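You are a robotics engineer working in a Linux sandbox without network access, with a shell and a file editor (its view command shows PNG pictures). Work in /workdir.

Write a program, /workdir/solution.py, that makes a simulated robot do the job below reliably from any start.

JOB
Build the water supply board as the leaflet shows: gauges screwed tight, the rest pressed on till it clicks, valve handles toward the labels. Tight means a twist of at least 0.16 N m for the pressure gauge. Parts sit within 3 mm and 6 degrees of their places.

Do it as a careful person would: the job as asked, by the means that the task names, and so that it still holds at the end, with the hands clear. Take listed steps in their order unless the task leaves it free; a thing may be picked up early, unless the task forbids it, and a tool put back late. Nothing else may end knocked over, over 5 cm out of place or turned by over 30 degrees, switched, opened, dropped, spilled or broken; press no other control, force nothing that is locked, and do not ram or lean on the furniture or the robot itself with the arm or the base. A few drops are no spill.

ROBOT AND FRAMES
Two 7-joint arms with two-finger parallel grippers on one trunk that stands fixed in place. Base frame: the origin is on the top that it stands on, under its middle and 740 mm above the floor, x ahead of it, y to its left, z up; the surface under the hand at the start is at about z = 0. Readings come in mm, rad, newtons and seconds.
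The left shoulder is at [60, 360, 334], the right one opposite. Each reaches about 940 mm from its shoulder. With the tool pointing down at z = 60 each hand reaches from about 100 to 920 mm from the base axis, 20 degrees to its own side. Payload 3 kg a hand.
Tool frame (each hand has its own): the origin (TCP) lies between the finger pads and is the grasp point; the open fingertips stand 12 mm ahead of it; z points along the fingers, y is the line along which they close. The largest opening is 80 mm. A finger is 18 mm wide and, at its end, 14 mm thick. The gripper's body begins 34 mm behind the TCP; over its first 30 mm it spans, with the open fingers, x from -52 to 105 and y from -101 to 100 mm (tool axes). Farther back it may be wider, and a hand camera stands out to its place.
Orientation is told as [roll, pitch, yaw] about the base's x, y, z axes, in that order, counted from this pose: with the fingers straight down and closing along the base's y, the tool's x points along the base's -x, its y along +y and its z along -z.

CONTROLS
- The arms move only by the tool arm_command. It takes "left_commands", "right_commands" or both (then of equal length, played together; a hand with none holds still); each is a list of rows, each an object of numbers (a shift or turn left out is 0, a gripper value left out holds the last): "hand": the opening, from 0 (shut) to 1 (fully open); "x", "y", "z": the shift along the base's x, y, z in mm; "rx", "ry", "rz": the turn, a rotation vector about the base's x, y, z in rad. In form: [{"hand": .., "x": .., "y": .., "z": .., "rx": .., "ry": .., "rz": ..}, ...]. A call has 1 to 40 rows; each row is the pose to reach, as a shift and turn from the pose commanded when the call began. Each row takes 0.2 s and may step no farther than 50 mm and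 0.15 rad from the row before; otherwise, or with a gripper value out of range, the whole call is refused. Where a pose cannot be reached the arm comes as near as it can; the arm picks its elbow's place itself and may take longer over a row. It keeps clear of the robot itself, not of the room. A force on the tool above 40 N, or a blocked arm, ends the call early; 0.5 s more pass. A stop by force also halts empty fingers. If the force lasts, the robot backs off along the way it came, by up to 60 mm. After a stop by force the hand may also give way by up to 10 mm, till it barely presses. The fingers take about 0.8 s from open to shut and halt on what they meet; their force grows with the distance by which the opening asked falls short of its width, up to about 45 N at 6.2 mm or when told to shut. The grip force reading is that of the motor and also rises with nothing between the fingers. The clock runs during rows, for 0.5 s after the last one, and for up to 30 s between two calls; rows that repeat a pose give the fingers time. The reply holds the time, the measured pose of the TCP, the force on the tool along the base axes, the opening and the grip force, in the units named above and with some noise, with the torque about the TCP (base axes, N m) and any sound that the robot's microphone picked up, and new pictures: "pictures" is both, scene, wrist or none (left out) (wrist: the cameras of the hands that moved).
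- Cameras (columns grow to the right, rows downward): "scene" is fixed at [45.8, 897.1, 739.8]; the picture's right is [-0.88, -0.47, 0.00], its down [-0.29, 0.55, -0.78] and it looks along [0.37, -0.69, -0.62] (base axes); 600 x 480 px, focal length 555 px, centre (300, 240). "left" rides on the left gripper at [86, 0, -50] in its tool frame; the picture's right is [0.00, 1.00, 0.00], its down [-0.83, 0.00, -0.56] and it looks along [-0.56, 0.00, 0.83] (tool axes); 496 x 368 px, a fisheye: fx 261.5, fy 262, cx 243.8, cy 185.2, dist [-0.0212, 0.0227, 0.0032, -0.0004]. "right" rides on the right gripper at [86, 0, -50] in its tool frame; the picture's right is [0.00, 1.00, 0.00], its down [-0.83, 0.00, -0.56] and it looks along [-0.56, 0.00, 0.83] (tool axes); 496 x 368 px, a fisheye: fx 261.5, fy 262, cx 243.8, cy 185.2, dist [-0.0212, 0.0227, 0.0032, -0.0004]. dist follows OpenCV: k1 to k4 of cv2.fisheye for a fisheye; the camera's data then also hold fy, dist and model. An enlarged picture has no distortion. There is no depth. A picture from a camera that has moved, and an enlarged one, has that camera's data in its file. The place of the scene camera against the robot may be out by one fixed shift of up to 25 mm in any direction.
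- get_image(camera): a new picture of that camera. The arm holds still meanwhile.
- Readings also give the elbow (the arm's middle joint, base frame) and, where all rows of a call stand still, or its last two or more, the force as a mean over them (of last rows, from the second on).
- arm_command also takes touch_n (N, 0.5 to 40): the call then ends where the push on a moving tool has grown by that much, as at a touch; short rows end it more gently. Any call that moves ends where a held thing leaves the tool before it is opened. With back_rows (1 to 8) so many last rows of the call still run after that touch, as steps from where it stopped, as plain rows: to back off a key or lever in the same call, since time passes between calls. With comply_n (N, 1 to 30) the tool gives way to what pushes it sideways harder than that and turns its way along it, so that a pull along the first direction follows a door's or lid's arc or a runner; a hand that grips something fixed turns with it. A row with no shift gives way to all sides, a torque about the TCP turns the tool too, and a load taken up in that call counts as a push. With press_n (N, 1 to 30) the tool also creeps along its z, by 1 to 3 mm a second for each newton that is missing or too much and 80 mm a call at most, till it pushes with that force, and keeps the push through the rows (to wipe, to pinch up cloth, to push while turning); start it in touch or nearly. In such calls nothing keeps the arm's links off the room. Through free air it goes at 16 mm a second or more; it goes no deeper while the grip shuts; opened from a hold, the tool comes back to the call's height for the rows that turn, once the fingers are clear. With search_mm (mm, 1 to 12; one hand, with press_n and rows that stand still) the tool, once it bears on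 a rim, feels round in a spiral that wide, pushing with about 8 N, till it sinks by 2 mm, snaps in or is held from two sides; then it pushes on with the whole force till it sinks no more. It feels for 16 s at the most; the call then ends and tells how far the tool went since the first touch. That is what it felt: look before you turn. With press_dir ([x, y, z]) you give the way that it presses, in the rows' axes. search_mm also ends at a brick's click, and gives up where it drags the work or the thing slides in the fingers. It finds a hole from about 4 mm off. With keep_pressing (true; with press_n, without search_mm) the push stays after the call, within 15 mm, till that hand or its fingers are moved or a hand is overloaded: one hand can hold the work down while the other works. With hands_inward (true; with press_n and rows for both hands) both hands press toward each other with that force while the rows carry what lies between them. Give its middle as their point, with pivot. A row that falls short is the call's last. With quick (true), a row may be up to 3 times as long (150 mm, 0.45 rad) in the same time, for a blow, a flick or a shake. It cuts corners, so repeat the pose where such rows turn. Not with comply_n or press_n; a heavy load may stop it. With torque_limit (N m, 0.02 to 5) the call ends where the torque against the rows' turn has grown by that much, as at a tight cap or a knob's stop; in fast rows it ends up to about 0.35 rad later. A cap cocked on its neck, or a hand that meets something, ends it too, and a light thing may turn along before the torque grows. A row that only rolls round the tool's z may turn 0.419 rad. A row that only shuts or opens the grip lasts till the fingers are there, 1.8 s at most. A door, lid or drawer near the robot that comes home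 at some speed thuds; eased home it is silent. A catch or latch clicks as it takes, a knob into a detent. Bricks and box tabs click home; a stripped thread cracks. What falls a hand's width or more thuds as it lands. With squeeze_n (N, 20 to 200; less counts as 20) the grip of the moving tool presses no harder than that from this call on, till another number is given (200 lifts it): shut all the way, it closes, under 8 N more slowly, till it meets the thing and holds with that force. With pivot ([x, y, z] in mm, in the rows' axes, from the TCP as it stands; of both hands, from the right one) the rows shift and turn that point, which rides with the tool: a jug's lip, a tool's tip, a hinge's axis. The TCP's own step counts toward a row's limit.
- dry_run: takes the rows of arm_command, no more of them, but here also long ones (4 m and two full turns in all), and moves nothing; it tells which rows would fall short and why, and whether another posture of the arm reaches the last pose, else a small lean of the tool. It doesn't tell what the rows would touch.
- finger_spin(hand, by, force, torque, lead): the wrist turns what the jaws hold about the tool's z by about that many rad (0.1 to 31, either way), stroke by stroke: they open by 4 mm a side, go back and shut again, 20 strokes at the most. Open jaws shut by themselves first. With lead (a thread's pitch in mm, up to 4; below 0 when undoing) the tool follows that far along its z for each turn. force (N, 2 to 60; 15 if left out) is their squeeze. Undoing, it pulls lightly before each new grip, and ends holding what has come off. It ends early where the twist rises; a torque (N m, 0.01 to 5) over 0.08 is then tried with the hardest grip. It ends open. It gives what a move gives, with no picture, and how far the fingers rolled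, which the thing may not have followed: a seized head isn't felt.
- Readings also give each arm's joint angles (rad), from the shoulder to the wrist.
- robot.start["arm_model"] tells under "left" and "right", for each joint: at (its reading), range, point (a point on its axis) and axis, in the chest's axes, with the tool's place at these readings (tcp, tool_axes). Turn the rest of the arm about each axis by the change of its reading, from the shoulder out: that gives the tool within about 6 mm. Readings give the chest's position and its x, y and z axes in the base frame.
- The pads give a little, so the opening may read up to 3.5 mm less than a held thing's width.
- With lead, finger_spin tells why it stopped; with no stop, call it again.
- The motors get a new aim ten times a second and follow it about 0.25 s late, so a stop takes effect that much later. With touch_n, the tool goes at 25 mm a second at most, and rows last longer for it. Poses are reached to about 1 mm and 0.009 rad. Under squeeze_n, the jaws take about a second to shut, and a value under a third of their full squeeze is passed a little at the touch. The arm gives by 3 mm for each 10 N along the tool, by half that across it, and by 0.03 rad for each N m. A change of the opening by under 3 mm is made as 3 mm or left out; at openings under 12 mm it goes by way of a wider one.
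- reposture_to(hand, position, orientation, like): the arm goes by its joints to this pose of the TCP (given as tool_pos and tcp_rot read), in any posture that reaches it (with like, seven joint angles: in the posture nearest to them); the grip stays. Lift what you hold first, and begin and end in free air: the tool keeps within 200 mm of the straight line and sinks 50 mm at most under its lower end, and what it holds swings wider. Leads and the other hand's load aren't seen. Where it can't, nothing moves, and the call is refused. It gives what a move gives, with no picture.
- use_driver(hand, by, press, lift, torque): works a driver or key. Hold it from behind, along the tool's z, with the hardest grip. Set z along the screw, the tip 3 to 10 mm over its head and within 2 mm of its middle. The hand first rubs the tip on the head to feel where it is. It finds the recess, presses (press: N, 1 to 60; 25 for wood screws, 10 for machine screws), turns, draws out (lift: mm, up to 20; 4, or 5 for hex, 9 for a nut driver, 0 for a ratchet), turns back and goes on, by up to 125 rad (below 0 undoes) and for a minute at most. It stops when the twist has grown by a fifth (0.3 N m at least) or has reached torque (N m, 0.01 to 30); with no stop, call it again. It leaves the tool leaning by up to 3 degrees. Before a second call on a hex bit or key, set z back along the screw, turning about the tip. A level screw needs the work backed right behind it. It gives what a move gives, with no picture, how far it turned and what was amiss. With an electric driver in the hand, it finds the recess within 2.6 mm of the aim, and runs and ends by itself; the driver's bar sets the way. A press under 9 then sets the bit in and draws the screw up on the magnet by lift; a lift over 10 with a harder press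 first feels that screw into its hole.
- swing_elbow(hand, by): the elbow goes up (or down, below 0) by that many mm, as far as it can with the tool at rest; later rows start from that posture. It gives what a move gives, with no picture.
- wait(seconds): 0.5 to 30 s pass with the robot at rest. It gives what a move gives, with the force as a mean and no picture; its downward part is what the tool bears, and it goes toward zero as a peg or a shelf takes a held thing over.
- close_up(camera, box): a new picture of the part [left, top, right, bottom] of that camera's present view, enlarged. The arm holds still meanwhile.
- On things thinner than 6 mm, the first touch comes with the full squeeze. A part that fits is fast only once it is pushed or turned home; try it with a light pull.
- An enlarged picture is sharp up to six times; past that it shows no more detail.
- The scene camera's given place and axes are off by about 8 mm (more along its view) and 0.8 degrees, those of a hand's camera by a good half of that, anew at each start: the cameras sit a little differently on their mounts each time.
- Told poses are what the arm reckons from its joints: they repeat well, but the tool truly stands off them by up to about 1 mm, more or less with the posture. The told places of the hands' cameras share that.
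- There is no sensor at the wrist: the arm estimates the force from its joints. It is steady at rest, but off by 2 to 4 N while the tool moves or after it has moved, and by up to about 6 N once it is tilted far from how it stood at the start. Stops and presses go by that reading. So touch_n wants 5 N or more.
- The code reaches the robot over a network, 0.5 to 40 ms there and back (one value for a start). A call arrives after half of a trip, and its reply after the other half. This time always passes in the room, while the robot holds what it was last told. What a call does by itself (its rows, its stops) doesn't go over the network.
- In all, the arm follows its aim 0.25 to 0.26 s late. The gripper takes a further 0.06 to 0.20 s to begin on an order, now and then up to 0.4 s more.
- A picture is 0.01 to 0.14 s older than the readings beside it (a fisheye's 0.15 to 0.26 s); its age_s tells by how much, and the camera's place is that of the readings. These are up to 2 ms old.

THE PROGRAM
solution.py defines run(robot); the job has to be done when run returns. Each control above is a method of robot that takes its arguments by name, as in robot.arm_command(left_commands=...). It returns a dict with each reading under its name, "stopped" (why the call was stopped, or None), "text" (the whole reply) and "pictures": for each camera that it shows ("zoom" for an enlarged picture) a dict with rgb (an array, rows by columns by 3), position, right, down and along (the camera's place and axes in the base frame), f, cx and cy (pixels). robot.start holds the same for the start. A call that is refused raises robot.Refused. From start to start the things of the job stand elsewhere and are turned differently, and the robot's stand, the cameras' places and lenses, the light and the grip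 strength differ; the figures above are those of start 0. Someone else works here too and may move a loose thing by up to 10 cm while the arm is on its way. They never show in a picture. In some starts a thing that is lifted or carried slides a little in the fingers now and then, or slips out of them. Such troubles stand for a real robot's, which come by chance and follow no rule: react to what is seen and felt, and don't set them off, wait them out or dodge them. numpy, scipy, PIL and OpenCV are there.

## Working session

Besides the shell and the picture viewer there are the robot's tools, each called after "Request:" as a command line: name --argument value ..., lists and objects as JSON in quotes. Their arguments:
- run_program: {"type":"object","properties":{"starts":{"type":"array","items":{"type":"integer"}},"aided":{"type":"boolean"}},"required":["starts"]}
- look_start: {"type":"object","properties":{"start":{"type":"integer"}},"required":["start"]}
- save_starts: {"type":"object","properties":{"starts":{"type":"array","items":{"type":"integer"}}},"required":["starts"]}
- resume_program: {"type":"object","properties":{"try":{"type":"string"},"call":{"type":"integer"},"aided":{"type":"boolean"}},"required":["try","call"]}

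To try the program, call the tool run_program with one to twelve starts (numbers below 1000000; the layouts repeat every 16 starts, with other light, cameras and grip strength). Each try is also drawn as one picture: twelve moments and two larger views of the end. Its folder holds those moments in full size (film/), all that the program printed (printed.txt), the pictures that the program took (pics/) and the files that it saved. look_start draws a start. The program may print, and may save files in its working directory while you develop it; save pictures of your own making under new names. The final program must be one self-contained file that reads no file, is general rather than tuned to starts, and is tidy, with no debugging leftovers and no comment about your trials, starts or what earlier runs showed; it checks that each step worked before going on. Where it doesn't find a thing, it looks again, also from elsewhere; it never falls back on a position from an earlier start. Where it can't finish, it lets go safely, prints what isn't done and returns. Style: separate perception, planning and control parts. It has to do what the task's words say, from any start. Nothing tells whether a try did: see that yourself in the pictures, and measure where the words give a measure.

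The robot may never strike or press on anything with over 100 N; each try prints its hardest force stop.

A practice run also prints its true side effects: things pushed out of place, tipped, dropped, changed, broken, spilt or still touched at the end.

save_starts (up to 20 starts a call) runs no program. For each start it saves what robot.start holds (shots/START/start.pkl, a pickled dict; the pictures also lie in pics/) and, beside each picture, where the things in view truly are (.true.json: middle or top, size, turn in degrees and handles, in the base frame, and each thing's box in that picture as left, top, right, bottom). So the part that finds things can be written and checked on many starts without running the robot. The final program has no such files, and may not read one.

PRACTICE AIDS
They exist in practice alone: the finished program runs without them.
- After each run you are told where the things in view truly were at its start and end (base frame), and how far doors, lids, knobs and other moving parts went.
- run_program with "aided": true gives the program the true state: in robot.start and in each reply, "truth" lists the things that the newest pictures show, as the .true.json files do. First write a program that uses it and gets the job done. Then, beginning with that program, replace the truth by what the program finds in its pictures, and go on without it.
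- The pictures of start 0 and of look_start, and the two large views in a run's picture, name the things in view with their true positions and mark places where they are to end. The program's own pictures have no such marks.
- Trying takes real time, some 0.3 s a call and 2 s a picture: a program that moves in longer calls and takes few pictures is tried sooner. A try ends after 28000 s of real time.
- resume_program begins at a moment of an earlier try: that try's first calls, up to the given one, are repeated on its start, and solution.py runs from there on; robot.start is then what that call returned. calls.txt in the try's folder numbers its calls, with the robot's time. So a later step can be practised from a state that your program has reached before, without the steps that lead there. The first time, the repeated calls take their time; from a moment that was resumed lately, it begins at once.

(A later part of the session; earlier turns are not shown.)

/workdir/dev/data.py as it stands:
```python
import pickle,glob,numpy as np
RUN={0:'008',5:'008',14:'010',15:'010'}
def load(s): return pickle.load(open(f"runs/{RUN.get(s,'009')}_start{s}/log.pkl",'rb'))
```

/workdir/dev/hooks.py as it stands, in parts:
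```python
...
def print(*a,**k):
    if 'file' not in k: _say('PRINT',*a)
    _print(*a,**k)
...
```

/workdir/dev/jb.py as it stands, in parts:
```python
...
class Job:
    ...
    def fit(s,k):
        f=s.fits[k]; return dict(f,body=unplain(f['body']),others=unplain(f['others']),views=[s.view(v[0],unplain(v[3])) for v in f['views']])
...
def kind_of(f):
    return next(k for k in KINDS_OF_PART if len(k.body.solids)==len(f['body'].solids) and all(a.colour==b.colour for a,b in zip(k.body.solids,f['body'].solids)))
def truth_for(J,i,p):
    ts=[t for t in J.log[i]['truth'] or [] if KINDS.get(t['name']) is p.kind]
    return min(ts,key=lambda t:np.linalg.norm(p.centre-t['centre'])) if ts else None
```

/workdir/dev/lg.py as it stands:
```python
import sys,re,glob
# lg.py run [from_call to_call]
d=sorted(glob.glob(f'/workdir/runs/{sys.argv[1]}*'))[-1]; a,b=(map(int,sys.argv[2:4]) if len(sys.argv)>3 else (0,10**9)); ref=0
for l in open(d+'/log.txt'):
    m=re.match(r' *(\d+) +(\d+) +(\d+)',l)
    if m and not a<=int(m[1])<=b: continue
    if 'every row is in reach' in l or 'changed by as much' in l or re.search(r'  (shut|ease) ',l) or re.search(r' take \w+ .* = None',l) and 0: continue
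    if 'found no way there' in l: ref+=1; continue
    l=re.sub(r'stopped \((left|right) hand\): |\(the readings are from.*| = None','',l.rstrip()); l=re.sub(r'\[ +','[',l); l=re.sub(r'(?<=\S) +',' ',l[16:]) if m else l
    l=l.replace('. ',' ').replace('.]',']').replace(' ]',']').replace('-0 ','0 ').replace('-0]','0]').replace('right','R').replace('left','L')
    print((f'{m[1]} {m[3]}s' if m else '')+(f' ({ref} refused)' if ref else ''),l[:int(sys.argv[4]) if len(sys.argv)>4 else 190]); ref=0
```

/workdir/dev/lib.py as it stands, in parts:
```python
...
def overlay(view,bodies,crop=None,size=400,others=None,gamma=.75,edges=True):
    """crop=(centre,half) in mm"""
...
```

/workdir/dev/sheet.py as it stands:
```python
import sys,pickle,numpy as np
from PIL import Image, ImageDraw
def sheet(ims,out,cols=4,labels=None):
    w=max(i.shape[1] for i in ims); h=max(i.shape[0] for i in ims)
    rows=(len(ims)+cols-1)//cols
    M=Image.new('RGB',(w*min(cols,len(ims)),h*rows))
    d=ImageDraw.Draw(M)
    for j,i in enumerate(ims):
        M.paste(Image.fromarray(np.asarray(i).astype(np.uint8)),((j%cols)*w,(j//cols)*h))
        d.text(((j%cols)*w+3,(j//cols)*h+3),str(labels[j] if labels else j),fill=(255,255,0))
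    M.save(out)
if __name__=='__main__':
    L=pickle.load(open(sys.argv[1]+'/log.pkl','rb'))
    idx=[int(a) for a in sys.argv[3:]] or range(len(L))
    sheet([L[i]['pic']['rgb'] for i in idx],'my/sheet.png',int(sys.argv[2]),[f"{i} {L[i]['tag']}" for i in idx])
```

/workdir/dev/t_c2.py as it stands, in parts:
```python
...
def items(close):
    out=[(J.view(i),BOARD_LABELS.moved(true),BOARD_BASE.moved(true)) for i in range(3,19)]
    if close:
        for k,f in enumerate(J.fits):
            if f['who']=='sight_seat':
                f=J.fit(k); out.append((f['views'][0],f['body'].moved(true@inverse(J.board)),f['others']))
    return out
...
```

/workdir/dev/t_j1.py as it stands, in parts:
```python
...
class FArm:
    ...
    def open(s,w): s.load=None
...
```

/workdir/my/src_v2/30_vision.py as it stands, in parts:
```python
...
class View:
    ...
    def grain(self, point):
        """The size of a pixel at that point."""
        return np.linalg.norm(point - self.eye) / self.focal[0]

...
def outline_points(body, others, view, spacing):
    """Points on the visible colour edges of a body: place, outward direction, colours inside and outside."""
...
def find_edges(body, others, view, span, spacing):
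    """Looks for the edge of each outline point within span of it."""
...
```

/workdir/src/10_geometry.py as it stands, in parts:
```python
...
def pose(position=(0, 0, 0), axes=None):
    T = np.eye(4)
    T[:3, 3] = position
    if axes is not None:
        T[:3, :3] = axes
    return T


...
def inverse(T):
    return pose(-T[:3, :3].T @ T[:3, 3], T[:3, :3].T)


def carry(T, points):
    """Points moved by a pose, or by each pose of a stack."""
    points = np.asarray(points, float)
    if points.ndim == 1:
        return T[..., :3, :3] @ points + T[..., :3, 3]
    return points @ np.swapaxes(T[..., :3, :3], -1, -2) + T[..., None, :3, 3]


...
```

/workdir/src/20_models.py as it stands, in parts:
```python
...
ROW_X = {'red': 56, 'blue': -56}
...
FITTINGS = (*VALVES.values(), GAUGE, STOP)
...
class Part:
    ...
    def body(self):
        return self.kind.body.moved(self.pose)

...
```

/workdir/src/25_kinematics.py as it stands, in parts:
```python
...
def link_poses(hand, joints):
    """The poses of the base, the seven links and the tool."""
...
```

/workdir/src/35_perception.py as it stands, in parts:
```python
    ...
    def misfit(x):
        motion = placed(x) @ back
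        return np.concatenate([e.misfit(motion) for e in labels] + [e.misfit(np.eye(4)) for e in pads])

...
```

```bash
cd /workdir; cat dev/jb.py; python - <<'E'
import pickle,numpy as np
np.set_printoptions(precision=2,suppress=True,linewidth=200)
J=pickle.load(open('runs/029_start1/job.pkl','rb'))
for n,c,a,r in J['calls']:
    if r and (296<=n<=306 or 499<=n<=509) and 'right_tool_pos' in r:
        print(n,c,{k:(v if 'commands' not in k else len(v)) for k,v in a.items()},r['right_tool_pos'],r['right_tcp_rot'],r['right_joint angles'],r['right_force'],r['right_moment'],r['stopped'])
E
```

```text
exec(open('/workdir/dev/lib.py').read())
class Job:
    def __init__(s,run):
        s.dir=sorted(glob.glob(f'/workdir/runs/{run}*'))[-1]; D=pickle.load(open(s.dir+'/job.pkl','rb')); s.log,s.fits,s.surveys,s.calls=D['log'],D['fits'],D['surveys'],D.get('calls')
        s.snaps=pickle.load(open(s.dir+'/snaps.pkl','rb')); s.cal={h:Calibration(*map(np.copy,s.snaps[0]['cal'][h])) for h in HANDS}; s.board=s.snaps[0]['board']
    def view(s,i,cover=None,cal=None):
        e=s.log[i]; pic=dict(e['pic'],rgb=cv2.imdecode(e['pic']['rgb'],1))
        v=View(pic,s.tool(i),(cal or s.cal)[e['cam']],cover_of(e['state'])+TRUNK if cover is None else cover); v.index=i; v.cam=e['cam']; return v
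    def tool(s,i,h=None):
        e=s.log[i]; st=e['state']; h=h or e['cam']
        return pose(st[h+'_tool_pos'],Rotation.from_euler('xyz',st[h+'_tcp_rot']).as_matrix())@FINGERS_DOWN
    def fit(s,k):
        f=s.fits[k]; return dict(f,body=unplain(f['body']),others=unplain(f['others']),views=[s.view(v[0],unplain(v[3])) for v in f['views']])
    def show(s,k,size=400,T=None,half=None):
        f=s.fit(k); b=f['body'].moved(f['T1'] if T is None else T); c=b.corners(); 
        return [overlay(v,[b],((c.min(0)+c.max(0))/2,half or 0.75*np.ptp(c,axis=0).max()),size,f['others']) for v in f['views']]
    def bench(s,k):
        n=s.snaps[k]; b=Bench(n['board']); b.pegboard=unplain(n['peg']); by={x.name:x for x in KINDS_OF_PART}
        b.loose=[Part(by[a],T) for a,T in n['loose']]; b.fitted={PLACES[i]:Part(PLACES[i].kind,T) for i,T in n['fitted'].items()}; return b
def unplain(l): return Body(Solid(*a) for a in l)
def recal(J):
    for c in J.cal.values(): c.offset=np.zeros(6)
    n=[i for i,e in enumerate(J.log) if e['tag']=='close_up'][:16]
    J.board,sc=calibrate(J.board,[J.view(i) for i in n]); return J.board
def kind_of(f):
    return next(k for k in KINDS_OF_PART if len(k.body.solids)==len(f['body'].solids) and all(a.colour==b.colour for a,b in zip(k.body.solids,f['body'].solids)))
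def truth_for(J,i,p):
    ts=[t for t in J.log[i]['truth'] or [] if KINDS.get(t['name']) is p.kind]
    return min(ts,key=lambda t:np.linalg.norm(p.centre-t['centre'])) if ts else None
296 arm_command {'right_commands': 2} [274.2, -117.4, 106.3] [-0.003, -0.001, 0.002] [-0.195, -0.243, 1.23, 2.927, 0.66, 0.372, 0.398] [-0.7, -1.7, -3.7] [-0.04, -0.32, -0.07] None
297 arm_command {'right_commands': 13, 'touch_n': 8} [274.1, -116.4, 81.5] [0.0, -0.002, 0.0] [-0.733, -0.061, 1.672, 2.944, 0.307, 0.199, 0.639] [-0.6, -0.3, -4.0] [-0.03, -0.21, -0.31] stopped in row 13 (right hand): the force on the tool changed by as much as was asked; the commanded pose now lies on the row's line, as far along as the tool got
298 arm_command {'right_commands': 10, 'press_n': 22, 'press_dir': [0, 0, -1]} [275.1, -116.7, 77.7] [0.0, -0.002, 0.002] [-0.977, -0.077, 1.936, 2.936, 0.382, 0.192, 0.581] [-0.6, -0.5, -4.5] [-0.03, -0.13, -0.22] stopped in row 2 (right hand): the force on the tool passed its limit at 45 N (the readings are from after the stop); the commanded pose is now the measured one
299 arm_command {'right_commands': 1} [275.0, -116.6, 78.2] [0.0, 0.005, 0.002] [-0.974, -0.072, 1.925, 2.934, 0.37, 0.199, 0.586] [-0.5, -1.4, 0.1] [0.08, -0.1, -0.24] None
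300 arm_command {'right_commands': 4} [274.8, -116.1, 123.7] [0.0, 0.005, 0.002] [-0.075, -0.328, 1.108, 2.92, 0.696, 0.473, 0.37] [0.7, -1.4, 0.1] [0.03, -0.07, -0.26] None
302 arm_command {'right_commands': 2} [273.4, -117.6, 115.5] [0.0, 0.005, 0.0] [-0.105, -0.284, 1.136, 2.927, 0.679, 0.426, 0.382] [0.9, -1.2, 2.1] [0.09, -0.07, -0.17] None
303 arm_command {'right_commands': 2} [273.3, -117.6, 115.5] [0.0, 0.005, 0.0] [-0.105, -0.284, 1.138, 2.927, 0.679, 0.426, 0.382] [1.0, -1.2, 2.2] [0.07, -0.03, -0.18] None
304 arm_command {'right_commands': 6, 'touch_n': 8} [273.3, -117.3, 107.1] [0.0, 0.007, 0.0] [-0.155, -0.232, 1.18, 2.929, 0.639, 0.375, 0.41] [0.0, -4.2, -0.3] [0.35, -0.15, -0.22] stopped in row 6 (right hand): the force on the tool changed by as much as was asked; the commanded pose now lies on the row's line, as far along as the tool got
305 arm_command {'right_commands': 2} [273.6, -117.0, 106.6] [0.0, 0.003, 0.002] [-0.161, -0.229, 1.185, 2.93, 0.632, 0.367, 0.414] [0.2, -1.7, 0.4] [0.06, -0.23, -0.19] stopped in row 1 (right hand): the force on the tool passed its limit at 40 N (the readings are from after the stop); the commanded pose is now the measured one
306 arm_command {'right_commands': 6} [273.7, -116.5, 189.1] [0.0, 0.002, 0.002] [0.089, -0.623, 0.902, 2.899, 0.698, 0.794, 0.354] [1.0, -1.4, -1.7] [0.18, -0.06, -0.11] None
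499 arm_command {'right_commands': 13, 'touch_n': 8} [272.3, -117.2, 98.4] [-0.005, 0.003, 0.525] [0.079, -0.113, 0.866, 2.953, 0.305, 0.279, 0.12] [0.8, -0.6, 0.9] [0.02, -0.01, -0.25] stopped in row 13 (right hand): the force on the tool changed by as much as was asked; the commanded pose now lies on the row's line, as far along as the tool got
500 arm_command {'right_commands': 10, 'press_n': 22, 'press_dir': [0, 0, -1]} [273.2, -116.6, 96.6] [-0.005, 0.002, 0.525] [0.063, -0.099, 0.874, 2.951, 0.279, 0.267, 0.138] [-3.6, -4.8, 20.0] [-0.01, -0.15, -0.26] None
501 arm_command {'right_commands': 1} [272.6, -117.1, 98.7] [-0.005, 0.002, 0.525] [0.08, -0.113, 0.864, 2.953, 0.309, 0.278, 0.119] [2.4, 1.0, -0.4] [0.08, -0.14, -0.22] None
502 arm_command {'right_commands': 1} [271.7, -118.1, 98.7] [-0.005, 0.002, 0.525] [0.087, -0.119, 0.862, 2.958, 0.319, 0.278, 0.112] [-0.4, -1.7, 0.3] [0.1, -0.16, -0.22] None
503 arm_command {'right_commands': 4} [271.3, -117.3, 141.2] [-0.005, 0.002, 0.525] [0.23, -0.337, 0.761, 2.948, 0.49, 0.496, -0.003] [0.4, -1.4, -0.6] [-0.07, -0.05, -0.16] None
505 arm_command {'right_commands': 2} [274.6, -116.2, 124.9] [-0.005, 0.002, 0.527] [0.18, -0.248, 0.796, 2.944, 0.442, 0.414, 0.024] [-0.5, -1.8, -0.3] [0.17, -0.18, -0.07] None
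506 arm_command {'right_commands': 2} [274.5, -116.2, 124.9] [-0.005, 0.002, 0.527] [0.182, -0.248, 0.794, 2.944, 0.443, 0.414, 0.024] [-0.5, -1.8, -0.3] [0.17, -0.17, -0.06] None
507 arm_command {'right_commands': 6, 'touch_n': 8} [274.9, -115.7, 116.4] [-0.004, 0.002, 0.527] [0.155, -0.204, 0.815, 2.944, 0.41, 0.372, 0.045] [0.4, -0.9, 1.0] [0.0, 0.02, -0.02] stopped in row 6 (right hand): the force on the tool changed by as much as was asked; the commanded pose now lies on the row's line, as far along as the tool got
508 arm_command {'right_commands': 10, 'press_n': 30, 'press_dir': [0, 0, -1]} [274.6, -115.3, 115.8] [-0.004, 0.005, 0.527] [0.152, -0.201, 0.815, 2.943, 0.405, 0.372, 0.049] [0.8, -1.0, 0.8] [-0.01, 0.09, -0.14] stopped in row 3 (right hand): the force on the tool passed its limit at 40 N (the readings are from after the stop); the commanded pose is now the measured one
509 arm_command {'right_commands': 2} [274.6, -115.4, 115.4] [-0.005, 0.002, 0.529] [0.152, -0.199, 0.817, 2.944, 0.403, 0.365, 0.051] [-1.0, -1.4, 2.3] [0.01, -0.09, -0.18] stopped in row 1 (right hand): the force on the tool passed its limit at 40 N (the readings are from after the stop); the commanded pose is now the measured one
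```

```bash
cd /workdir; cat > dev/t_f1.py <<'E'
exec(open('/workdir/dev/lib.py').read())
np.set_printoptions(precision=2,suppress=True,linewidth=200)
def jac(h,q):
    P=link_poses(h,q); p=P[-1][:3,3]
    return np.array([np.r_[np.cross(T[:3,2],p-T[:3,3])/1000,T[:3,2]*0.3] for T in P[1:8]]).T
rows=[]
for d in sys.argv[1:]:
  for dd in sorted(glob.glob(f'runs/{d}*')):
    J=pickle.load(open(dd+'/job.pkl','rb'))
    for n,c,a,r in J['calls']:
        if r and c=='arm_command':
            h='left' if 'left_commands' in a else 'right'; q=np.array(r[h+'_joint angles'])
            s=np.linalg.svd(jac(h,q))[1][-1]; bad='passed its limit' in str(r['stopped'])
            rows.append((s,q[3],bad))
            if bad: print(dd[5:],n,h,np.array(r[h+'_tool_pos']),q,round(s,3),{k:v for k,v in a.items() if 'comm' not in k})
R=np.array(rows)
for lo,hi in ((0,.02),(.02,.03),(.03,.04),(.04,.05),(.05,.06),(.06,.08),(.08,1)):
    m=(R[:,0]>=lo)&(R[:,0]<hi); print('sv',lo,hi,m.sum(),R[m,2].sum())
for lo,hi in ((0,2.7),(2.7,2.8),(2.8,2.85),(2.85,2.9),(2.9,2.93),(2.93,3.1)):
    m=(R[:,1]>=lo)&(R[:,1]<hi); print('q4',lo,hi,m.sum(),R[m,2].sum())
E
python dev/t_f1.py 029; python dev/lg.py 029_start3 222 228; python dev/lg.py 029_start3 255 268; grep -n "^ *30[45] " runs/029_start1/log.txt | cut -c1-300
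```

```text
029_start1 298 right [ 275.1 -116.7   77.7] [-0.98 -0.08  1.94  2.94  0.38  0.19  0.58] 0.013 {'press_n': 22, 'press_dir': [0, 0, -1]}
029_start1 305 right [ 273.6 -117.   106.6] [-0.16 -0.23  1.19  2.93  0.63  0.37  0.41] 0.052 {}
029_start1 508 right [ 274.6 -115.3  115.8] [ 0.15 -0.2   0.81  2.94  0.41  0.37  0.05] 0.064 {'press_n': 30, 'press_dir': [0, 0, -1]}
029_start1 509 right [ 274.6 -115.4  115.4] [ 0.15 -0.2   0.82  2.94  0.4   0.36  0.05] 0.063 {}
029_start3 225 right [ 386.2 -116.4  107.4] [ 0.73  0.07 -0.09  2.7   0.01  0.37 -2.51] 0.078 {'press_n': 30, 'press_dir': [0, 0, -1]}
029_start3 259 right [ 273.7 -117.2   80.6] [-0.79 -0.05  1.72  2.95  0.28  0.19 -2.49] 0.007 {'touch_n': 8}
029_start3 260 right [ 273.9 -117.    78.3] [-0.94 -0.07  1.89  2.94  0.35  0.19 -2.54] 0.011 {'press_n': 22, 'press_dir': [0, 0, -1]}
029_start3 267 right [ 274.6 -116.7  107.8] [-0.15 -0.23  1.16  2.93  0.61  0.37 -2.71] 0.052 {'press_n': 30, 'press_dir': [0, 0, -1]}
029_start3 268 right [ 274.3 -116.6  106.5] [-0.15 -0.22  1.17  2.93  0.6   0.36 -2.71] 0.051 {}
sv 0 0.02 6 3.0
sv 0.02 0.03 11 0.0
sv 0.03 0.04 14 0.0
sv 0.04 0.05 22 0.0
sv 0.05 0.06 73 3.0
sv 0.06 0.08 153 3.0
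sv 0.08 1 795 0.0
q4 0 2.7 863 0.0
q4 2.7 2.8 109 1.0
q4 2.8 2.85 20 0.0
q4 2.85 2.9 25 0.0
q4 2.9 2.93 22 2.0
q4 2.93 3.1 35 6.0
224 386s     feel R [386.5 -116.6 103.1]t0 = 4.54 at [386.2 -116.9 107.6] F[0.2 -0.5 0.4] w0.0
225 387s      [arm_command] stopped: stopped in row 4 (R hand): the force on the tool passed its limit at 40 N 
225 387s     press R 30 2 at [386.2 -116.4 107.4] F[0.2 0 0.7] w0.0
255 425s    set_on R blue header
256 426s      check_grip R = ( True) UP w16+12 at[-0.7 -11.9 48.7] m21.8 err[0.7 -0.5 0.2] tilt 0/0 #8 s0.64 d[0.7 0 0.3] r[0 0 -0.1]
256 426s     sight_seat R blue header = [274.4 -105.2 30.1]t0 off[0.8 -0.2 0] #9 s0.93 d[0.9 -0.2 0] r[0 0 0.1]
259 430s      [arm_command] stopped: stopped in row 13 (R hand): the force on the tool passed its limit at 40 N 
259 430s     feel R [273.7 -117.1 76.8]t0 = 3.85 at [273.7 -117.2 80.6] F[0.8 -0.4 -6.2] w15.9
260 431s     [arm_command] stopped: stopped in row 2 (R hand): the force on the tool passed its limit at 41 N 
260 431s    press R 22 2 at [273.9 -117 78.3] F[-0.2 -1.3 -6.6] w15.9
263 433s    inspect R blue header = ([274.4 -105.1 30.1]t0 [274.4 -105 30.6]t0) err[0.4 -0.1 -0.9] tilt 0/0 #11 s0.66 d[0 0.1 0.6] r[0 0 -0.2]
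263 433s    push_home R blue header [274.4 -105.1 30.1]t0
266 435s     feel R [274.4 -117.1 103.1]t0 = 4.53 at [274.3 -117 107.6] F[0.6 0.4 0.7] w0.0
267 435s      [arm_command] stopped: stopped in row 2 (R hand): the force on the tool passed its limit at 40 N 
267 435s     press R 30 2 at [274.6 -116.7 107.8] F[1.1 1.5 1] w0.0
268 436s     [arm_command] stopped: stopped in row 1 (R hand): the force on the tool passed its limit at 40 N 
268 436s    push_home R blue header [274.4 -105.1 30.1]t0 !! the R hand was held up
268 436s   PRINT Setback: the R hand was held up.
63: 304   438   499     [arm_command] stopped: stopped in row 6 (right hand): the force on the tool changed by as much as was asked; the commanded pose now lies on the row's lin heard: snap
64: 304   438   499    feel right [ 273.3 -117.2  102.8]t0 = 4.26 at [ 273.3 -117.3  107.1] F[ 0.  -4.2 -0.3] w0.0
65: 305   439   499    [arm_command] stopped: stopped in row 1 (right hand): the force on the tool passed its limit at 40 N (the readings are from after the stop); the commande
66: 305   439   499   push_home right blue header [ 273.3 -105.2   29.8]t0 !! the right hand was held up
67: 305   439   499  PRINT Setback: the right hand was held up.
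```

```bash
cd /workdir; python dev/lg.py 029_start3 398 420 200; echo; python dev/lg.py 029_start3 600 660 200; echo; python dev/lg.py 029_start5 236 330 200
```

```text
404 614s     = <end stop [259, 287, 12] t91> err[-0.5 -0.4 0.1] tilt 91/90 c0.86
404 614s     pick_up
413 623s      recheck R <end stop [259, 287, 12] t91> !! the end stop has moved
413 623s   PRINT Setback: the end stop has moved.
414 624s   fit end stop on stub 2 of the blue header
414 624s    fetch end stop on stub 2 of the blue header
414 625s     examine <end stop [259, 287, 12] t91> L

604 967s      check_grip R L = ( True) side w9+12 at[27.5 13.7 35.1] m6.9 err[0.3 0.5 -0.5] tilt 45/45 #50 s0.74 d[-0.6 1 0.3] r[0 -0.1 0.1]
606 971s       feel L [405.9 207.9 175.2]t45 = 0.73 at [406.6 207.7 175.5] F[1.7 1.3 1.5] w36.4
607 973s      take L <red valve [399, 192, 165] t45> UP w24+12 at[0 0 58] m8.2 at [406.6 207.7 175.4] F[1.6 1.4 1.5] w23.1
616 986s    swing L its line L [0.3 0 0.3 2.5 0.6 0.8 -2.5] [0.2 -0.2 0 2.8 1.2 0.8 -3.2] [0 0.1 0.9 2.2 -0.1 0.8 -1.9]
617 987s    swing L its line L [0.3 0 0.3 2.3 0.2 0.7 -2.3] [0 0 0.6 2.3 0.2 0.7 -2.2] [0 0.1 0.9 2.2 -0.1 0.8 -1.9]
618 988s    swing L its line L [0.4 0 0.4 2.4 0.1 0.9 -2.1] [0.1 0 0.6 2.4 0.1 0.9 -2.1] [0 0.1 0.9 2.2 -0.1 0.8 -1.9]
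619 989s    swing L its line L [0.4 0 0.4 2.3 0 0.9 -1.9] [0.2 0 0.6 2.3 0 0.9 -1.9] [0 0.1 0.9 2.2 -0.1 0.8 -1.9]
619 989s    travel failed L [0.4 0 0.4 2.3 0 0.9 -1.9] [0 0.1 0.9 2.2 -0.1 0.8 -1.9]
619 989s   fit red valve on stub 1 of the red header !! the L arm could not bring the red valve on stub 1 of the red header to its place
619 989s   PRINT Setback: the L arm could not bring the red valve on stub 1 of the red header to its place.
619 989s   put_down L
620 990s    check_grip L = ( True) UP w24+12 at[-2.4 -0.6 64.4] m8.2 err[-1.4 -1.2 -3.6] tilt 2/1 turn -74.0 #51 s0.89 d[-2.2 -1.5 -6.3] r[0.1 0 2.9]
626 1004s    feel L [670.6 320.8 56.6]t0 = 4.80 at [671.4 320.7 61.3] F[1.3 -0.7 2.1] w22.6
628 1006s   fit red valve on stub 1 of the red header
628 1006s    fetch red valve on stub 1 of the red header
628 1008s     examine <red valve [443, 337, 18] t105> L
637 1021s     = <red valve [442, 338, 18] t105> err[-0.7 0.3 0.9] tilt 105/104 c0.68
637 1021s     pick_up
641 1026s      swing L its line L [0.4 0 -0.3 2.6 -0.1 0.7 -1] [0.2 0.2 0.1 2.3 -0.1 1.2 1.1] [0.8 0 -0.7 2.7 -0.1 0.6 -1.7]
646 1029s      recheck L <red valve [442, 338, 18] t105> err[0 0.3 0.7] tilt 105/104 #52 s0.80 d[0.7 0 -0.2] r[0 0 -0.1]
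648 1032s       feel L [445.1 312.9 27.1]t5 = 0.67 at [445.2 312.7 27.7] F[-0.6 -0.4 2] w36.1
649 1033s      take L <red valve [443, 338, 18] t105> side w24+12 at[0 3.4 13.1] m10.5 at [445.1 312.5 27.6] F[-0.8 -0.9 2] w24.2
650 1035s     hand_over L

244 420s     = <blue header [388, -358, 32] t0> err[0.3 -0.2 0] tilt 0/0 c0.42
244 420s     pick_up
251 426s      recheck L <blue header [388, -358, 32] t0> err[-0.6 0.3 -0.1] tilt 0/0 #7 s0.52 d[-0.9 0.5 -0.1] r[0 0 0.5]
253 429s       feel L [398.8 -361.4 48.9]t0 = 0.56 at [398.9 -361.9 49.2] F[0.1 -0.1 0.5] w28.4
254 430s      take L <blue header [387, -358, 32] t0> UP w16+12 at[0 -12 49] m21.8 at [399 -361.9 49.2] F[0.5 0.3 0.7] w15.8
255 430s      [arm_command] stopped: stopped in row 5 (L hand): the held thing L the tool; the commanded pose is now the measured one
255 430s     pick_up !! the blue header slipped out of the L hand
255 430s   PRINT Setback: the blue header slipped out of the L hand.
256 431s   survey [388.7 -357.9 100.2]
283 461s   <red valve [376, 311, 29] t91> <blue valve [129, 460, 15] t94> <red valve [329, 400, 26] t86> <end stop [447, 409, 21] t90> <end stop [652, 359, 13] t95> <gauge [150, 527, 22] t0> <blue valve [350, 
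283 461s   fit blue header
283 461s    fetch blue header
283 461s     examine <blue header [388, -357, 32] t0> R
291 477s     = <blue header [389, -359, 32] t0> err[0.6 0.5 0] tilt 0/0 c0.51
291 477s     pick_up
301 486s      recheck R <blue header [389, -359, 32] t0> err[-1.2 0.5 -0.1] tilt 0/0 #8 s0.51 d[-1.8 0 -0.1] r[0 0 -0.2]
303 488s       feel R [398.2 -362.3 48.9]t0 = 0.40 at [398.6 -362.2 49] F[-0.2 -0.5 0.4] w28.1
304 489s      take R <blue header [387, -359, 32] t0> UP w16+12 at[0 -12 49] m21.8 at [398.8 -362.3 49] F[-0.6 -0.4 0.7] w15.8
313 500s    set_on R blue header
314 501s      check_grip R = ( True) UP w16+12 at[0 -11.7 48.2] m21.8 err[0.7 -1.1 0.3] tilt 0/0 #9 s0.60 d[0 -0.3 0.8] r[0 0 0.3]
314 501s     sight_seat R blue header = [274.3 94.8 29.9]t0 off[0.4 -0.3 0] #10 s0.89 d[0.4 -0.3 0] r[0 0 0]
317 505s     feel R [274.2 83.1 76.2]t0 = 4.25 at [274.1 82.9 80.4] F[-0.4 0 -5.8] w15.8
318 506s     [arm_command] heard: snap
318 506s    press R 22 2 at [274.5 82.6 79.2] F[-6.7 -8.6 18.2] w15.8
324 511s    inspect R blue header = ([274.3 94.6 29.9]t0 [274.4 94.6 30.5]t0) err[0.3 -0.4 -0.1] tilt 0/0 #12 s0.58 d[0.1 0 0.5] r[0 0 -0.2]
325 511s   clear_board
325 512s   fit end stop on stub 2 of the red header
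325 512s    fetch end stop on stub 2 of the red header
325 512s     examine <end stop [447, 409, 21] t90> L
```

```bash
cd /workdir; python dev/lg.py 029_start5 405 600 200
```

```text
412 612s      recheck L <end stop [541, 585, 12] t90> err[-0.7 0.1 -0.1] tilt 90/90 #21 s0.70 d[-0.8 0.6 0] r[0 0 1]
414 615s       feel L [548.3 578.7 18.6]t15 = 0.61 at [548.3 579.3 18.7] F[1.4 0.7 1] w35.6
415 616s      take L <end stop [540, 585, 12] t90> side w24+12 at[6.8 0 5.2] m9.3 at [548.4 579.3 18.7] F[1.5 0.7 0.9] w23.4
416 618s     hand_over L
421 630s      [reposture_to] stopped: the held thing L the tool; the commanded pose is now the measured one heard: thud
421 630s     hand_over L !! the end stop slipped out of the L hand
421 630s   PRINT Setback: the end stop slipped out of the L hand.
421 630s   survey [486.3 -112.2 197.3]
471 674s    swing L its line R [0.5 0 0 2.3 0 0.8 -1.5] [0.5 -0.2 0.1 2.4 0.1 1 0.6] [0.8 0.1 -0.4 2.2 -0.1 0.8 -2.1]
474 688s   <red valve [376, 311, 29] t91> <blue valve [129, 460, 15] t94> <red valve [329, 400, 26] t86> <end stop [652, 359, 13] t95> <gauge [150, 527, 22] t0> <blue valve [350, 580, 15] t94> <blue valve [433
474 688s   fit end stop on stub 4 of the red header
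474 688s    fetch end stop on stub 4 of the red header
474 688s     examine <end stop [340, -248, 13] t100> L
485 704s     = <end stop [339, -248, 13] t97> err[-1.7 0.1 1] tilt 97/90 c0.68
485 704s     pick_up
494 711s      recheck L <end stop [339, -248, 13] t97> err[-1.3 0.9 1] tilt 97/90 #22 s0.49 d[0.5 0.9 0] r[0 0 -1]
496 714s       feel L [332.7 -241.7 17.5]t8 = 0.64 at [333.1 -241.5 17.9] F[1.5 0.5 0.1] w36.3
497 715s      take L <end stop [340, -247, 13] t97> side w24+12 at[3.4 0 6.1] m10.9 at [333.1 -241.4 17.9] F[1.3 0.6 0.3] w23.4
498 717s     hand_over L
508 727s      check_grip L R = ( True) side w24+12 at[5.4 -0.3 5.5] m10.9 err[-0.9 0 -0.5] tilt 71/70 #23 s0.65 d[0.5 -1.5 -1.1] r[-5.6 -3.3 0]
510 731s       feel R [322 -218 175.3]t71 = 0.91 at [322.1 -217.8 176.2] F[-0.3 -2.7 1.8] w35.6
511 732s      take R <end stop [318, -211, 173] t71> UP w24+12 at[0 0 24] m10.0 at [321.9 -217.9 175.7] F[-0.9 -2.5 2.1] w23.8
520 748s    set_on R end stop on stub 4 of the red header
521 749s      check_grip R = ( True) UP w24+12 at[-0.2 -0.7 24.1] m10.0 err[1.5 -0.6 -1.3] tilt 0/0 #24 s0.94 d[0.7 -0.2 -0.1] r[0 0 0]
521 749s     sight_seat R end stop on stub 4 of the red header = [385.3 -37.5 72.4]t0 off[-0.1 -0.3 0] #25 s0.56 d[-0.1 -0.3 0] r[0 0 0]
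524 754s     feel R [384.7 -37.3 94.5]t0 = 9.79 at [385 -37.1 104.3] F[0.1 0.7 0.5] w23.8
526 756s      check_grip R = ( True) UP w24+12 at[-0.3 -1.5 24.1] m10.0 err[1.5 -0.6 -1.6] tilt 0/5 #26 s0.89 d[0.8 -0.1 0] r[0 0 0]
526 756s     sight_seat R end stop on stub 4 of the red header = [384.9 -37.1 72.4]t0 off[-0.6 0.2 0] #27 s0.65 d[-0.6 0.2 0] r[0 0 0]
529 761s     feel R [383.4 -36.8 94.6]t0 = 11.49 at [384.6 -37.1 106] F[-1 -1.5 -1.5] w23.8
531 763s      check_grip R = ( True) UP w24+12 at[-0.1 -2.1 24.4] m10.0 err[1.8 0 -1] tilt 0/6 #28 s0.91 d[0.6 0.2 -0.2] r[0 0 0]
531 763s     sight_seat R end stop on stub 4 of the red header = [384.6 -37.3 72.4]t0 off[-0.9 -0.1 0] #29 s0.63 d[-0.9 -0.1 0] r[0 0 0]
534 768s     feel R [382.4 -37.2 94.8]t0 = 14.32 at [383.3 -37.1 109.1] F[-0.5 -0.7 0.5] w23.8
535 769s    set_on R end stop on stub 4 of the red header !! the end stop on stub 4 of the red header would not go on
535 769s   PRINT Setback: the end stop on stub 4 of the red header would not go on.
536 771s   put_down R
537 772s    check_grip R = ( True) UP w24+12 at[-0.1 -2.8 24.4] m10.0 err[2.3 0.3 -1.8] tilt 0/10 #30 s0.83 d[0.7 0 0] r[0 0 0]
541 782s    feel R [406.2 -238.7 16.5]t0 = 8.23 at [406.9 -237.8 24.6] F[-2.2 0.9 -0.2] w23.8
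543 784s   fit end stop on stub 4 of the red header
543 784s    fetch end stop on stub 4 of the red header
543 784s     examine <end stop [410, -237, 16] t0> L
554 796s     = <end stop [410, -236, 16] t0> err[-0.8 0 -0.4] tilt 0/0 c0.69
554 796s     pick_up
560 801s      recheck L <end stop [410, -236, 16] t0> err[-0.2 0.8 -0.5] tilt 0/0 #31 s0.80 d[0.5 0.8 -0.1] r[0 0 0.4]
562 803s       feel L [410.8 -235.2 24]t0 = 0.62 at [411 -235.2 24.6] F[0.6 -1.5 0.6] w35.6
563 805s      take L <end stop [411, -235, 15] t0> UP w24+12 at[0 0 24] m21.8 at [411 -235.2 24.7] F[0.5 -1.5 0.9] w23.4
567 811s    set_on L end stop on stub 4 of the red header
568 812s      check_grip L = ( True) UP w24+12 at[-1.6 -0.6 25.7] m21.8 err[0.2 -0.4 -1.3] tilt 0/0 #32 s0.93 d[-0.3 -1.7 -1.7] r[0 0 0]
568 812s     sight_seat L end stop on stub 4 of the red header = [385.8 -36.5 72.4]t0 off[0.3 0.7 0] #33 s0.86 d[0.3 0.7 0] r[0 0 0]
570 814s      check_grip L = ( True) UP w24+12 at[-1.7 -0.7 25.7] m21.8 err[-0.5 -0.8 -1.3] tilt 0/0 #34 s0.90 d[0 -0.1 -0.1] r[0 0 0]
570 814s     sight_seat L end stop on stub 4 of the red header = [385.5 -36.4 72.4]t0 off[0 0.8 0] #35 s0.82 d[0 0.8 0] r[0 0 -0.1]
573 820s     feel L [385.7 -34.6 96.2]t0 = 1.87 at [386.1 -35.2 97.9] F[0.7 -1.2 1.4] w23.4
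574 823s    press L 22 2 at [386.2 -36.1 96.2] F[-3.6 1.3 20.2] w23.4
580 828s    inspect L end stop on stub 4 of the red header = ([385.4 -36.3 72.4]t0 [385.7 -36.4 72.3]t0) err[-0.6 0.7 -1.1] tilt 0/0 #37 s0.84 d[0.3 -0.1 -0.2] r[0 0 0]
580 828s    push_home L end stop on stub 4 of the red header [385.4 -36.3 72.4]t0
583 831s     feel L [385.4 -36.3 112.4]t0 = 4.15 at [386.1 -36.7 116.5] F[0.2 -0.9 1.3] w0.0
584 833s      [arm_command] heard: snap
584 833s     press L 30 2 at [386 -37.1 115.2] F[-5.1 7.7 28.6] w0.0
591 838s    inspect L end stop on stub 4 of the red header = ([385.6 -35.9 72.4]t0 [385.9 -36 72.1]t0) err[-0.4 1.1 -0.1] tilt 0/0 #39 s0.79 d[0.3 -0.2 -0.4] r[0 0 0]
592 839s   fit end stop on stub 2 of the blue header
592 839s    fetch end stop on stub 2 of the blue header
592 841s     examine <end stop [652, 359, 13] t95> L
```

```bash
cd /workdir; cat dev/lib.py dev/t_h1.py dev/t_h2.py
```

```text
import glob,sys,pickle,time
sys.path.insert(0,'/workdir/dev')
for _f in sorted(glob.glob('/workdir/src/*.py')): exec(compile(open(_f).read(),_f,'exec'))
from data import load
from sheet import sheet
np.set_printoptions(precision=2,suppress=True,linewidth=160)
def overlay(view,bodies,crop=None,size=400,others=None,gamma=.75,edges=True):
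    """crop=(centre,half) in mm"""
    if crop is None: lo=np.zeros(2); k=size/view.size.max()
    else:
        r=crop[1]/view.grain(crop[0]); lo=view.project(np.array(crop[0],float))-r; k=size/(2*r)
    im=cv2.warpAffine(view.rgb,np.array([[k,0,-lo[0]*k],[0,k,-lo[1]*k]]),(size,size),flags=cv2.INTER_CUBIC)
    im=np.ascontiguousarray((255*(im/255.)**gamma).astype(np.uint8))
    for b in bodies:
        try: P=outline_points(b,others or NOTHING,view,max(.5,4*view.grain(b.centres.mean(0))/k))[0]
        except ValueError: continue
        for u,v in (view.project(P)-lo)*k: cv2.circle(im,(int(u*16),int(v*16)),12,(0,255,0),-1,shift=4)
    return im
KINDS={'hot ball valve':VALVES['red'],'cold ball valve':VALVES['blue'],'brass end stop':STOP,'pressure gauge':GAUGE,'hot water header':HEADERS['red'],'cold water header':HEADERS['blue']}
def cover_of(state):
    b=NOTHING
    for h in HANDS:
        q=np.array(state[h+'_joint angles']); T=pose(state[h+'_tool_pos'],Rotation.from_euler('xyz',state[h+'_tcp_rot']).as_matrix())@FINGERS_DOWN
        b=b+arm_body(h,q)+hand_body(state[h+'_grip_width']).moved(T)
    return b
def tool_of(e):
    st,h=e['state'],e['cam']; return pose(st[h+'_tool_pos'],Rotation.from_euler('xyz',st[h+'_tcp_rot']).as_matrix())@FINGERS_DOWN
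def tilt_of(T): return angle_between(T[:3,2],UP)/DEG
exec(open('/workdir/dev/jb.py').read()); np.set_printoptions(precision=1)
J=Job(sys.argv[1]); 
if sys.argv[1]=='026': print(recal(J)[:3,3],{h:c.offset*[1,1,1,57.3,57.3,57.3] for h,c in J.cal.items()})
last=None
for k,f in enumerate(J.fits):
    if f['who']!='held': continue
    f=J.fit(k); kind=kind_of(f); part=Part(kind,f['T']); v=f['views'][0]
    if last==(kind,len(f['views']),k-2): last=(kind,len(f['views']),k); continue
    last=(kind,len(f['views']),k)
    T,s=fit_held(part,f['tool'],f['views'],f['others']); p=Part(kind,T); t=truth_for(J,v.index,p)
    R=f['tool'][:3,:3]
    print(k,v.cam[0],len(f['views']),f'{kind.name:11s} s{s:.2f} err(tool)',R.T@(p.centre-t['centre']),f"tilt {tilt_of(T):.1f}/{t['tilt']}",'local',(inverse(T)@f['tool'])[:3,3],'rot',R.T@difference(f['T'],T)[1]/DEG)
exec(open('/workdir/dev/jb.py').read()); np.set_printoptions(precision=1)
J=Job(sys.argv[1]); ims=[]
if sys.argv[1]=='026': recal(J)
for k in map(int,sys.argv[2:]):
    f=J.fit(k); kind=kind_of(f); part=Part(kind,f['T']); v=f['views'][0]
    T,s=fit_held(part,f['tool'],f['views'],f['others']); p=Part(kind,T)
    ims.append(overlay(v,[p.body],(p.centre+(0,0,5),kind.radius*(1.0 if kind is not GAUGE else .9)),600,f['others']))
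sheet(ims,'my/c1.png',3)
```

```bash
cd /workdir; export OMP_NUM_THREADS=1 OPENBLAS_NUM_THREADS=1; cat > dev/t_h3.py <<'E'
exec(open('/workdir/dev/jb.py').read()); np.set_printoptions(precision=1)
J=Job(sys.argv[1]); ims=[]; lo=[]
for k in map(int,sys.argv[2:]):
    f=J.fit(k); kind=kind_of(f); v=f['views'][0]; p=Part(kind,f['T1']); t=truth_for(J,v.index,p)
    q=Part(kind,pose(np.array(t['centre'])-p.centre)@p.pose); print(t)
    ims.append(overlay(v,[p.body],(p.centre+(0,0,5),kind.radius*1.1),600,f['others']))
    lo.append(overlay(v,[q.body],(p.centre+(0,0,5),kind.radius*1.1),600,f['others']))
sheet(ims+lo,'my/c1.png',len(ims))
E
python dev/t_h3.py 029_start1 65 57 16
```

```text
{'name': 'hot ball valve', 'centre': [377.0, -178.0, 156.0], 'size': [38.0, 44.0, 78.0], 'yaw': -87.0, 'tilt': 1, 'foot_top_z': [116.0, 195.0]}
{'name': 'hot ball valve', 'centre': [377.0, -57.0, 156.0], 'size': [38.0, 44.0, 78.0], 'yaw': -91.0, 'tilt': 0, 'foot_top_z': [117.0, 195.0]}
{'name': 'brass end stop', 'centre': [385.0, -118.0, 132.0], 'size': [24.0, 24.0, 31.0], 'yaw': 149.0, 'tilt': 0, 'foot_top_z': [117.0, 148.0]}
```

View /workdir/my/c1.png

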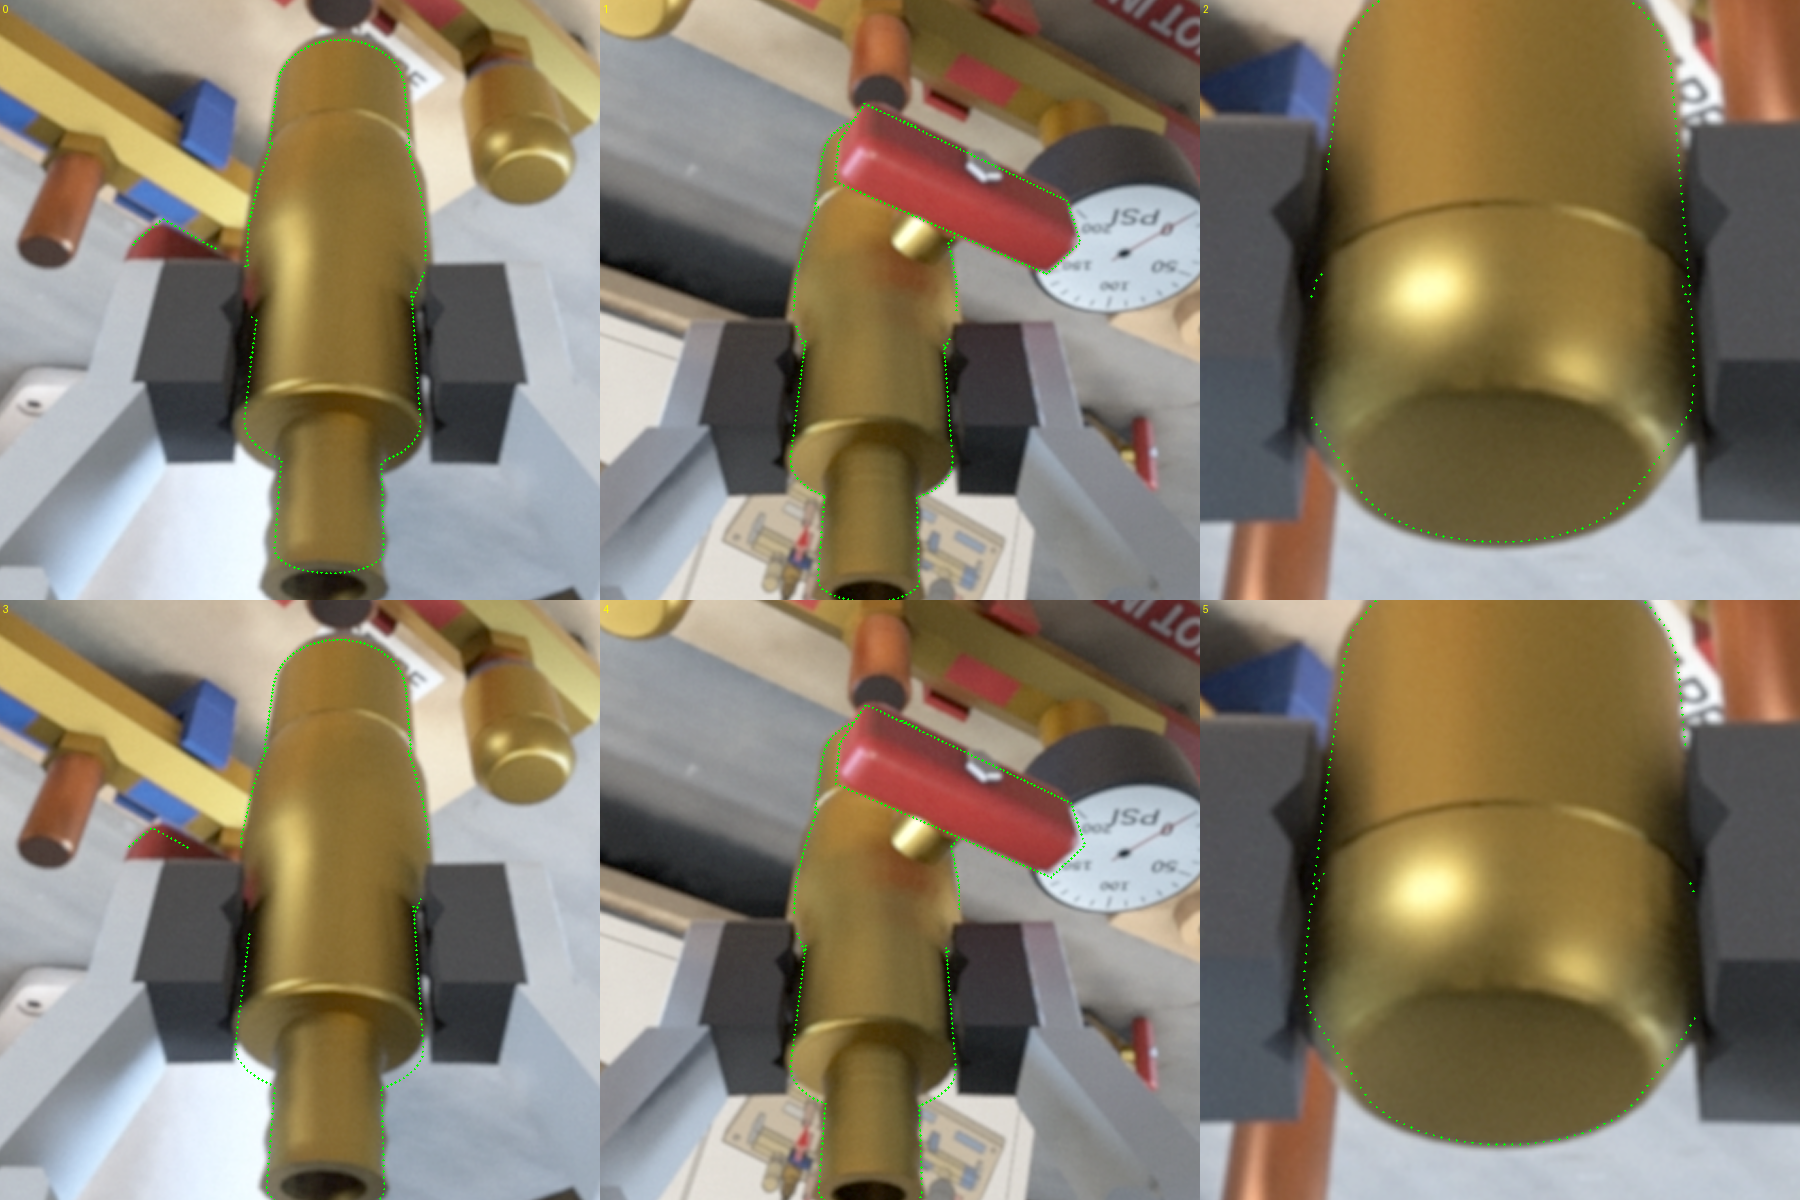

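```bash
cd /workdir; export OMP_NUM_THREADS=1 OPENBLAS_NUM_THREADS=1; cat > dev/t_h4.py <<'E'
# edge offsets at the true pose, by place on the part
exec(open('/workdir/dev/jb.py').read()); np.set_printoptions(precision=2)
from collections import defaultdict
D=defaultdict(list)
for run in sys.argv[1:]:
  J=Job(run)
  for k,f in enumerate(J.fits):
    if f['who'] not in('held','inspect'): continue
    f=J.fit(k); kind=kind_of(f); p=Part(kind,f['T1'])
    if kind not in FITTINGS: continue
    v=f['views'][0]; t=truth_for(J,v.index,p)
    if not t or np.linalg.norm(p.centre-t['centre'])>8: continue
    q=Part(kind,pose(np.array(t['centre'])-p.centre)@p.pose)
    for v in f['views']:
        e=find_edges(q.body,f['others'],v,2.5,1.0)
        if not e: continue
        P,O,inn,out=outline_points(q.body,f['others'],v,max(1.0,1.5*v.grain(q.body.centres.mean(0))))
        off=-e.misfit(np.eye(4)); L=carry(inverse(q.pose),P); o=O@q.pose[:3,:3]
        for l,d,x,s,c in zip(L,o,off,e.strength,inn):
            if s<0.3: continue
            name=kind.name.split()[-1]
            if c in ROW_X: key=(name,'handle','xyz'[np.abs(d).argmax()]+'+-'[int(d[np.abs(d).argmax()]<0)],0)
            else: key=(name,c,'rad' if abs(d[2])<0.25 else 'up' if d[2]>0.55 else 'down' if d[2]<-.55 else None,int(round(l[2]/4)*4) if abs(d[2])<.25 else round(l[2]))
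            if key[2]: D[key].append(x)
for key in sorted(D):
    if len(D[key])>40: print(*key,len(D[key]),np.percentile(D[key],[25,50,75]))
E
python dev/t_h4.py 029_start1 029_start3 029_start5
```

```text
gauge black down 21 51 [-0.79 -0.3   0.09]
gauge black down 22 194 [-0.67 -0.38 -0.12]
gauge black rad 20 181 [-1.12 -0.34  0.05]
gauge black rad 24 151 [-0.19  0.06  0.55]
gauge black rad 28 57 [-0.42  0.04  0.35]
gauge black rad 32 66 [-1.31 -0.03  0.2 ]
gauge black rad 36 81 [-0.8  -0.23  0.17]
gauge black rad 40 86 [-0.38 -0.07  0.5 ]
gauge black rad 44 175 [-0.23 -0.01  0.33]
gauge black up 43 253 [-0.23  0.13  0.47]
gauge black up 44 457 [-0.31 -0.08  0.43]
gauge brass down 0 51 [-1.07 -0.57  0.02]
gauge brass rad 0 91 [0.01 0.54 0.91]
gauge brass rad 12 43 [0.42 0.64 0.93]
gauge white down 44 629 [-0.19  0.21  0.52]
gauge white rad 44 363 [-0.07  0.22  0.48]
gauge white up 44 786 [-0.25  0.07  0.48]
stop bore rad 0 222 [0.01 0.41 0.68]
stop brass down 2 79 [-0.48 -0.1   0.22]
stop brass down 3 252 [-0.19  0.12  0.43]
stop brass rad 4 298 [-1.24 -0.63 -0.02]
stop brass rad 8 169 [-1.23 -0.59 -0.13]
stop brass rad 12 155 [-1.01 -0.47 -0.04]
stop brass rad 16 157 [-0.95 -0.38 -0.01]
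stop brass rad 20 334 [-1.07 -0.37 -0.01]
stop brass rad 24 232 [-0.22  0.09  0.35]
stop brass rad 28 198 [-0.69 -0.25 -0.01]
stop brass up 26 76 [-0.65 -0.33 -0.09]
stop brass up 27 74 [-0.86 -0.53 -0.27]
stop brass up 28 72 [-0.63 -0.33  0.03]
stop brass up 29 60 [-0.46 -0.2   0.15]
stop brass up 30 68 [-0.53 -0.28  0.11]
stop brass up 31 571 [-0.79 -0.56 -0.13]
valve bore down 0 70 [-1.57  0.05  0.63]
valve bore rad 0 63 [0.04 0.43 1.42]
valve brass down 2 207 [-1.34 -0.65 -0.16]
valve brass down 3 114 [-0.29 -0.06  0.18]
valve brass rad 4 330 [-1.14 -0.57 -0.01]
valve brass rad 8 191 [-1.14 -0.43  0.18]
valve brass rad 12 190 [-1.27 -0.46  0.17]
valve brass rad 16 218 [-1.5  -0.74  0.15]
valve brass rad 20 177 [-0.94 -0.36  0.32]
valve brass rad 24 280 [-0.85 -0.31  0.24]
valve brass rad 28 361 [-0.83 -0.43  0.05]
valve brass rad 32 366 [-0.83 -0.45 -0.06]
valve brass rad 36 462 [-0.83 -0.5  -0.18]
valve brass rad 40 414 [-1.21 -0.56  0.02]
valve brass rad 48 180 [-0.4  -0.05  0.32]
valve brass rad 52 425 [-0.5  -0.15  0.28]
valve brass rad 56 457 [-0.63 -0.24  0.22]
valve brass rad 60 485 [-0.5  -0.05  0.31]
valve brass rad 64 595 [-0.65 -0.19  0.26]
valve brass rad 68 109 [-0.64 -0.29  0.12]
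valve brass rad 72 394 [-0.68 -0.32  0.03]
valve brass rad 76 635 [-0.68 -0.23  0.24]
valve brass up 40 59 [-1.04 -0.64 -0.36]
valve brass up 65 501 [-1.94 -1.51 -1.05]
valve brass up 78 912 [-0.62 -0.25  0.21]
valve handle x+ 0 1631 [-0.49  0.39  1.12]
valve handle x- 0 1569 [-0.74 -0.21  0.25]
valve handle y+ 0 423 [-0.86 -0.35  0.15]
valve handle y- 0 566 [-0.63 -0.13  0.28]
valve handle z+ 0 243 [-0.2   0.19  0.81]
valve handle z- 0 259 [0.62 1.42 2.1 ]
```

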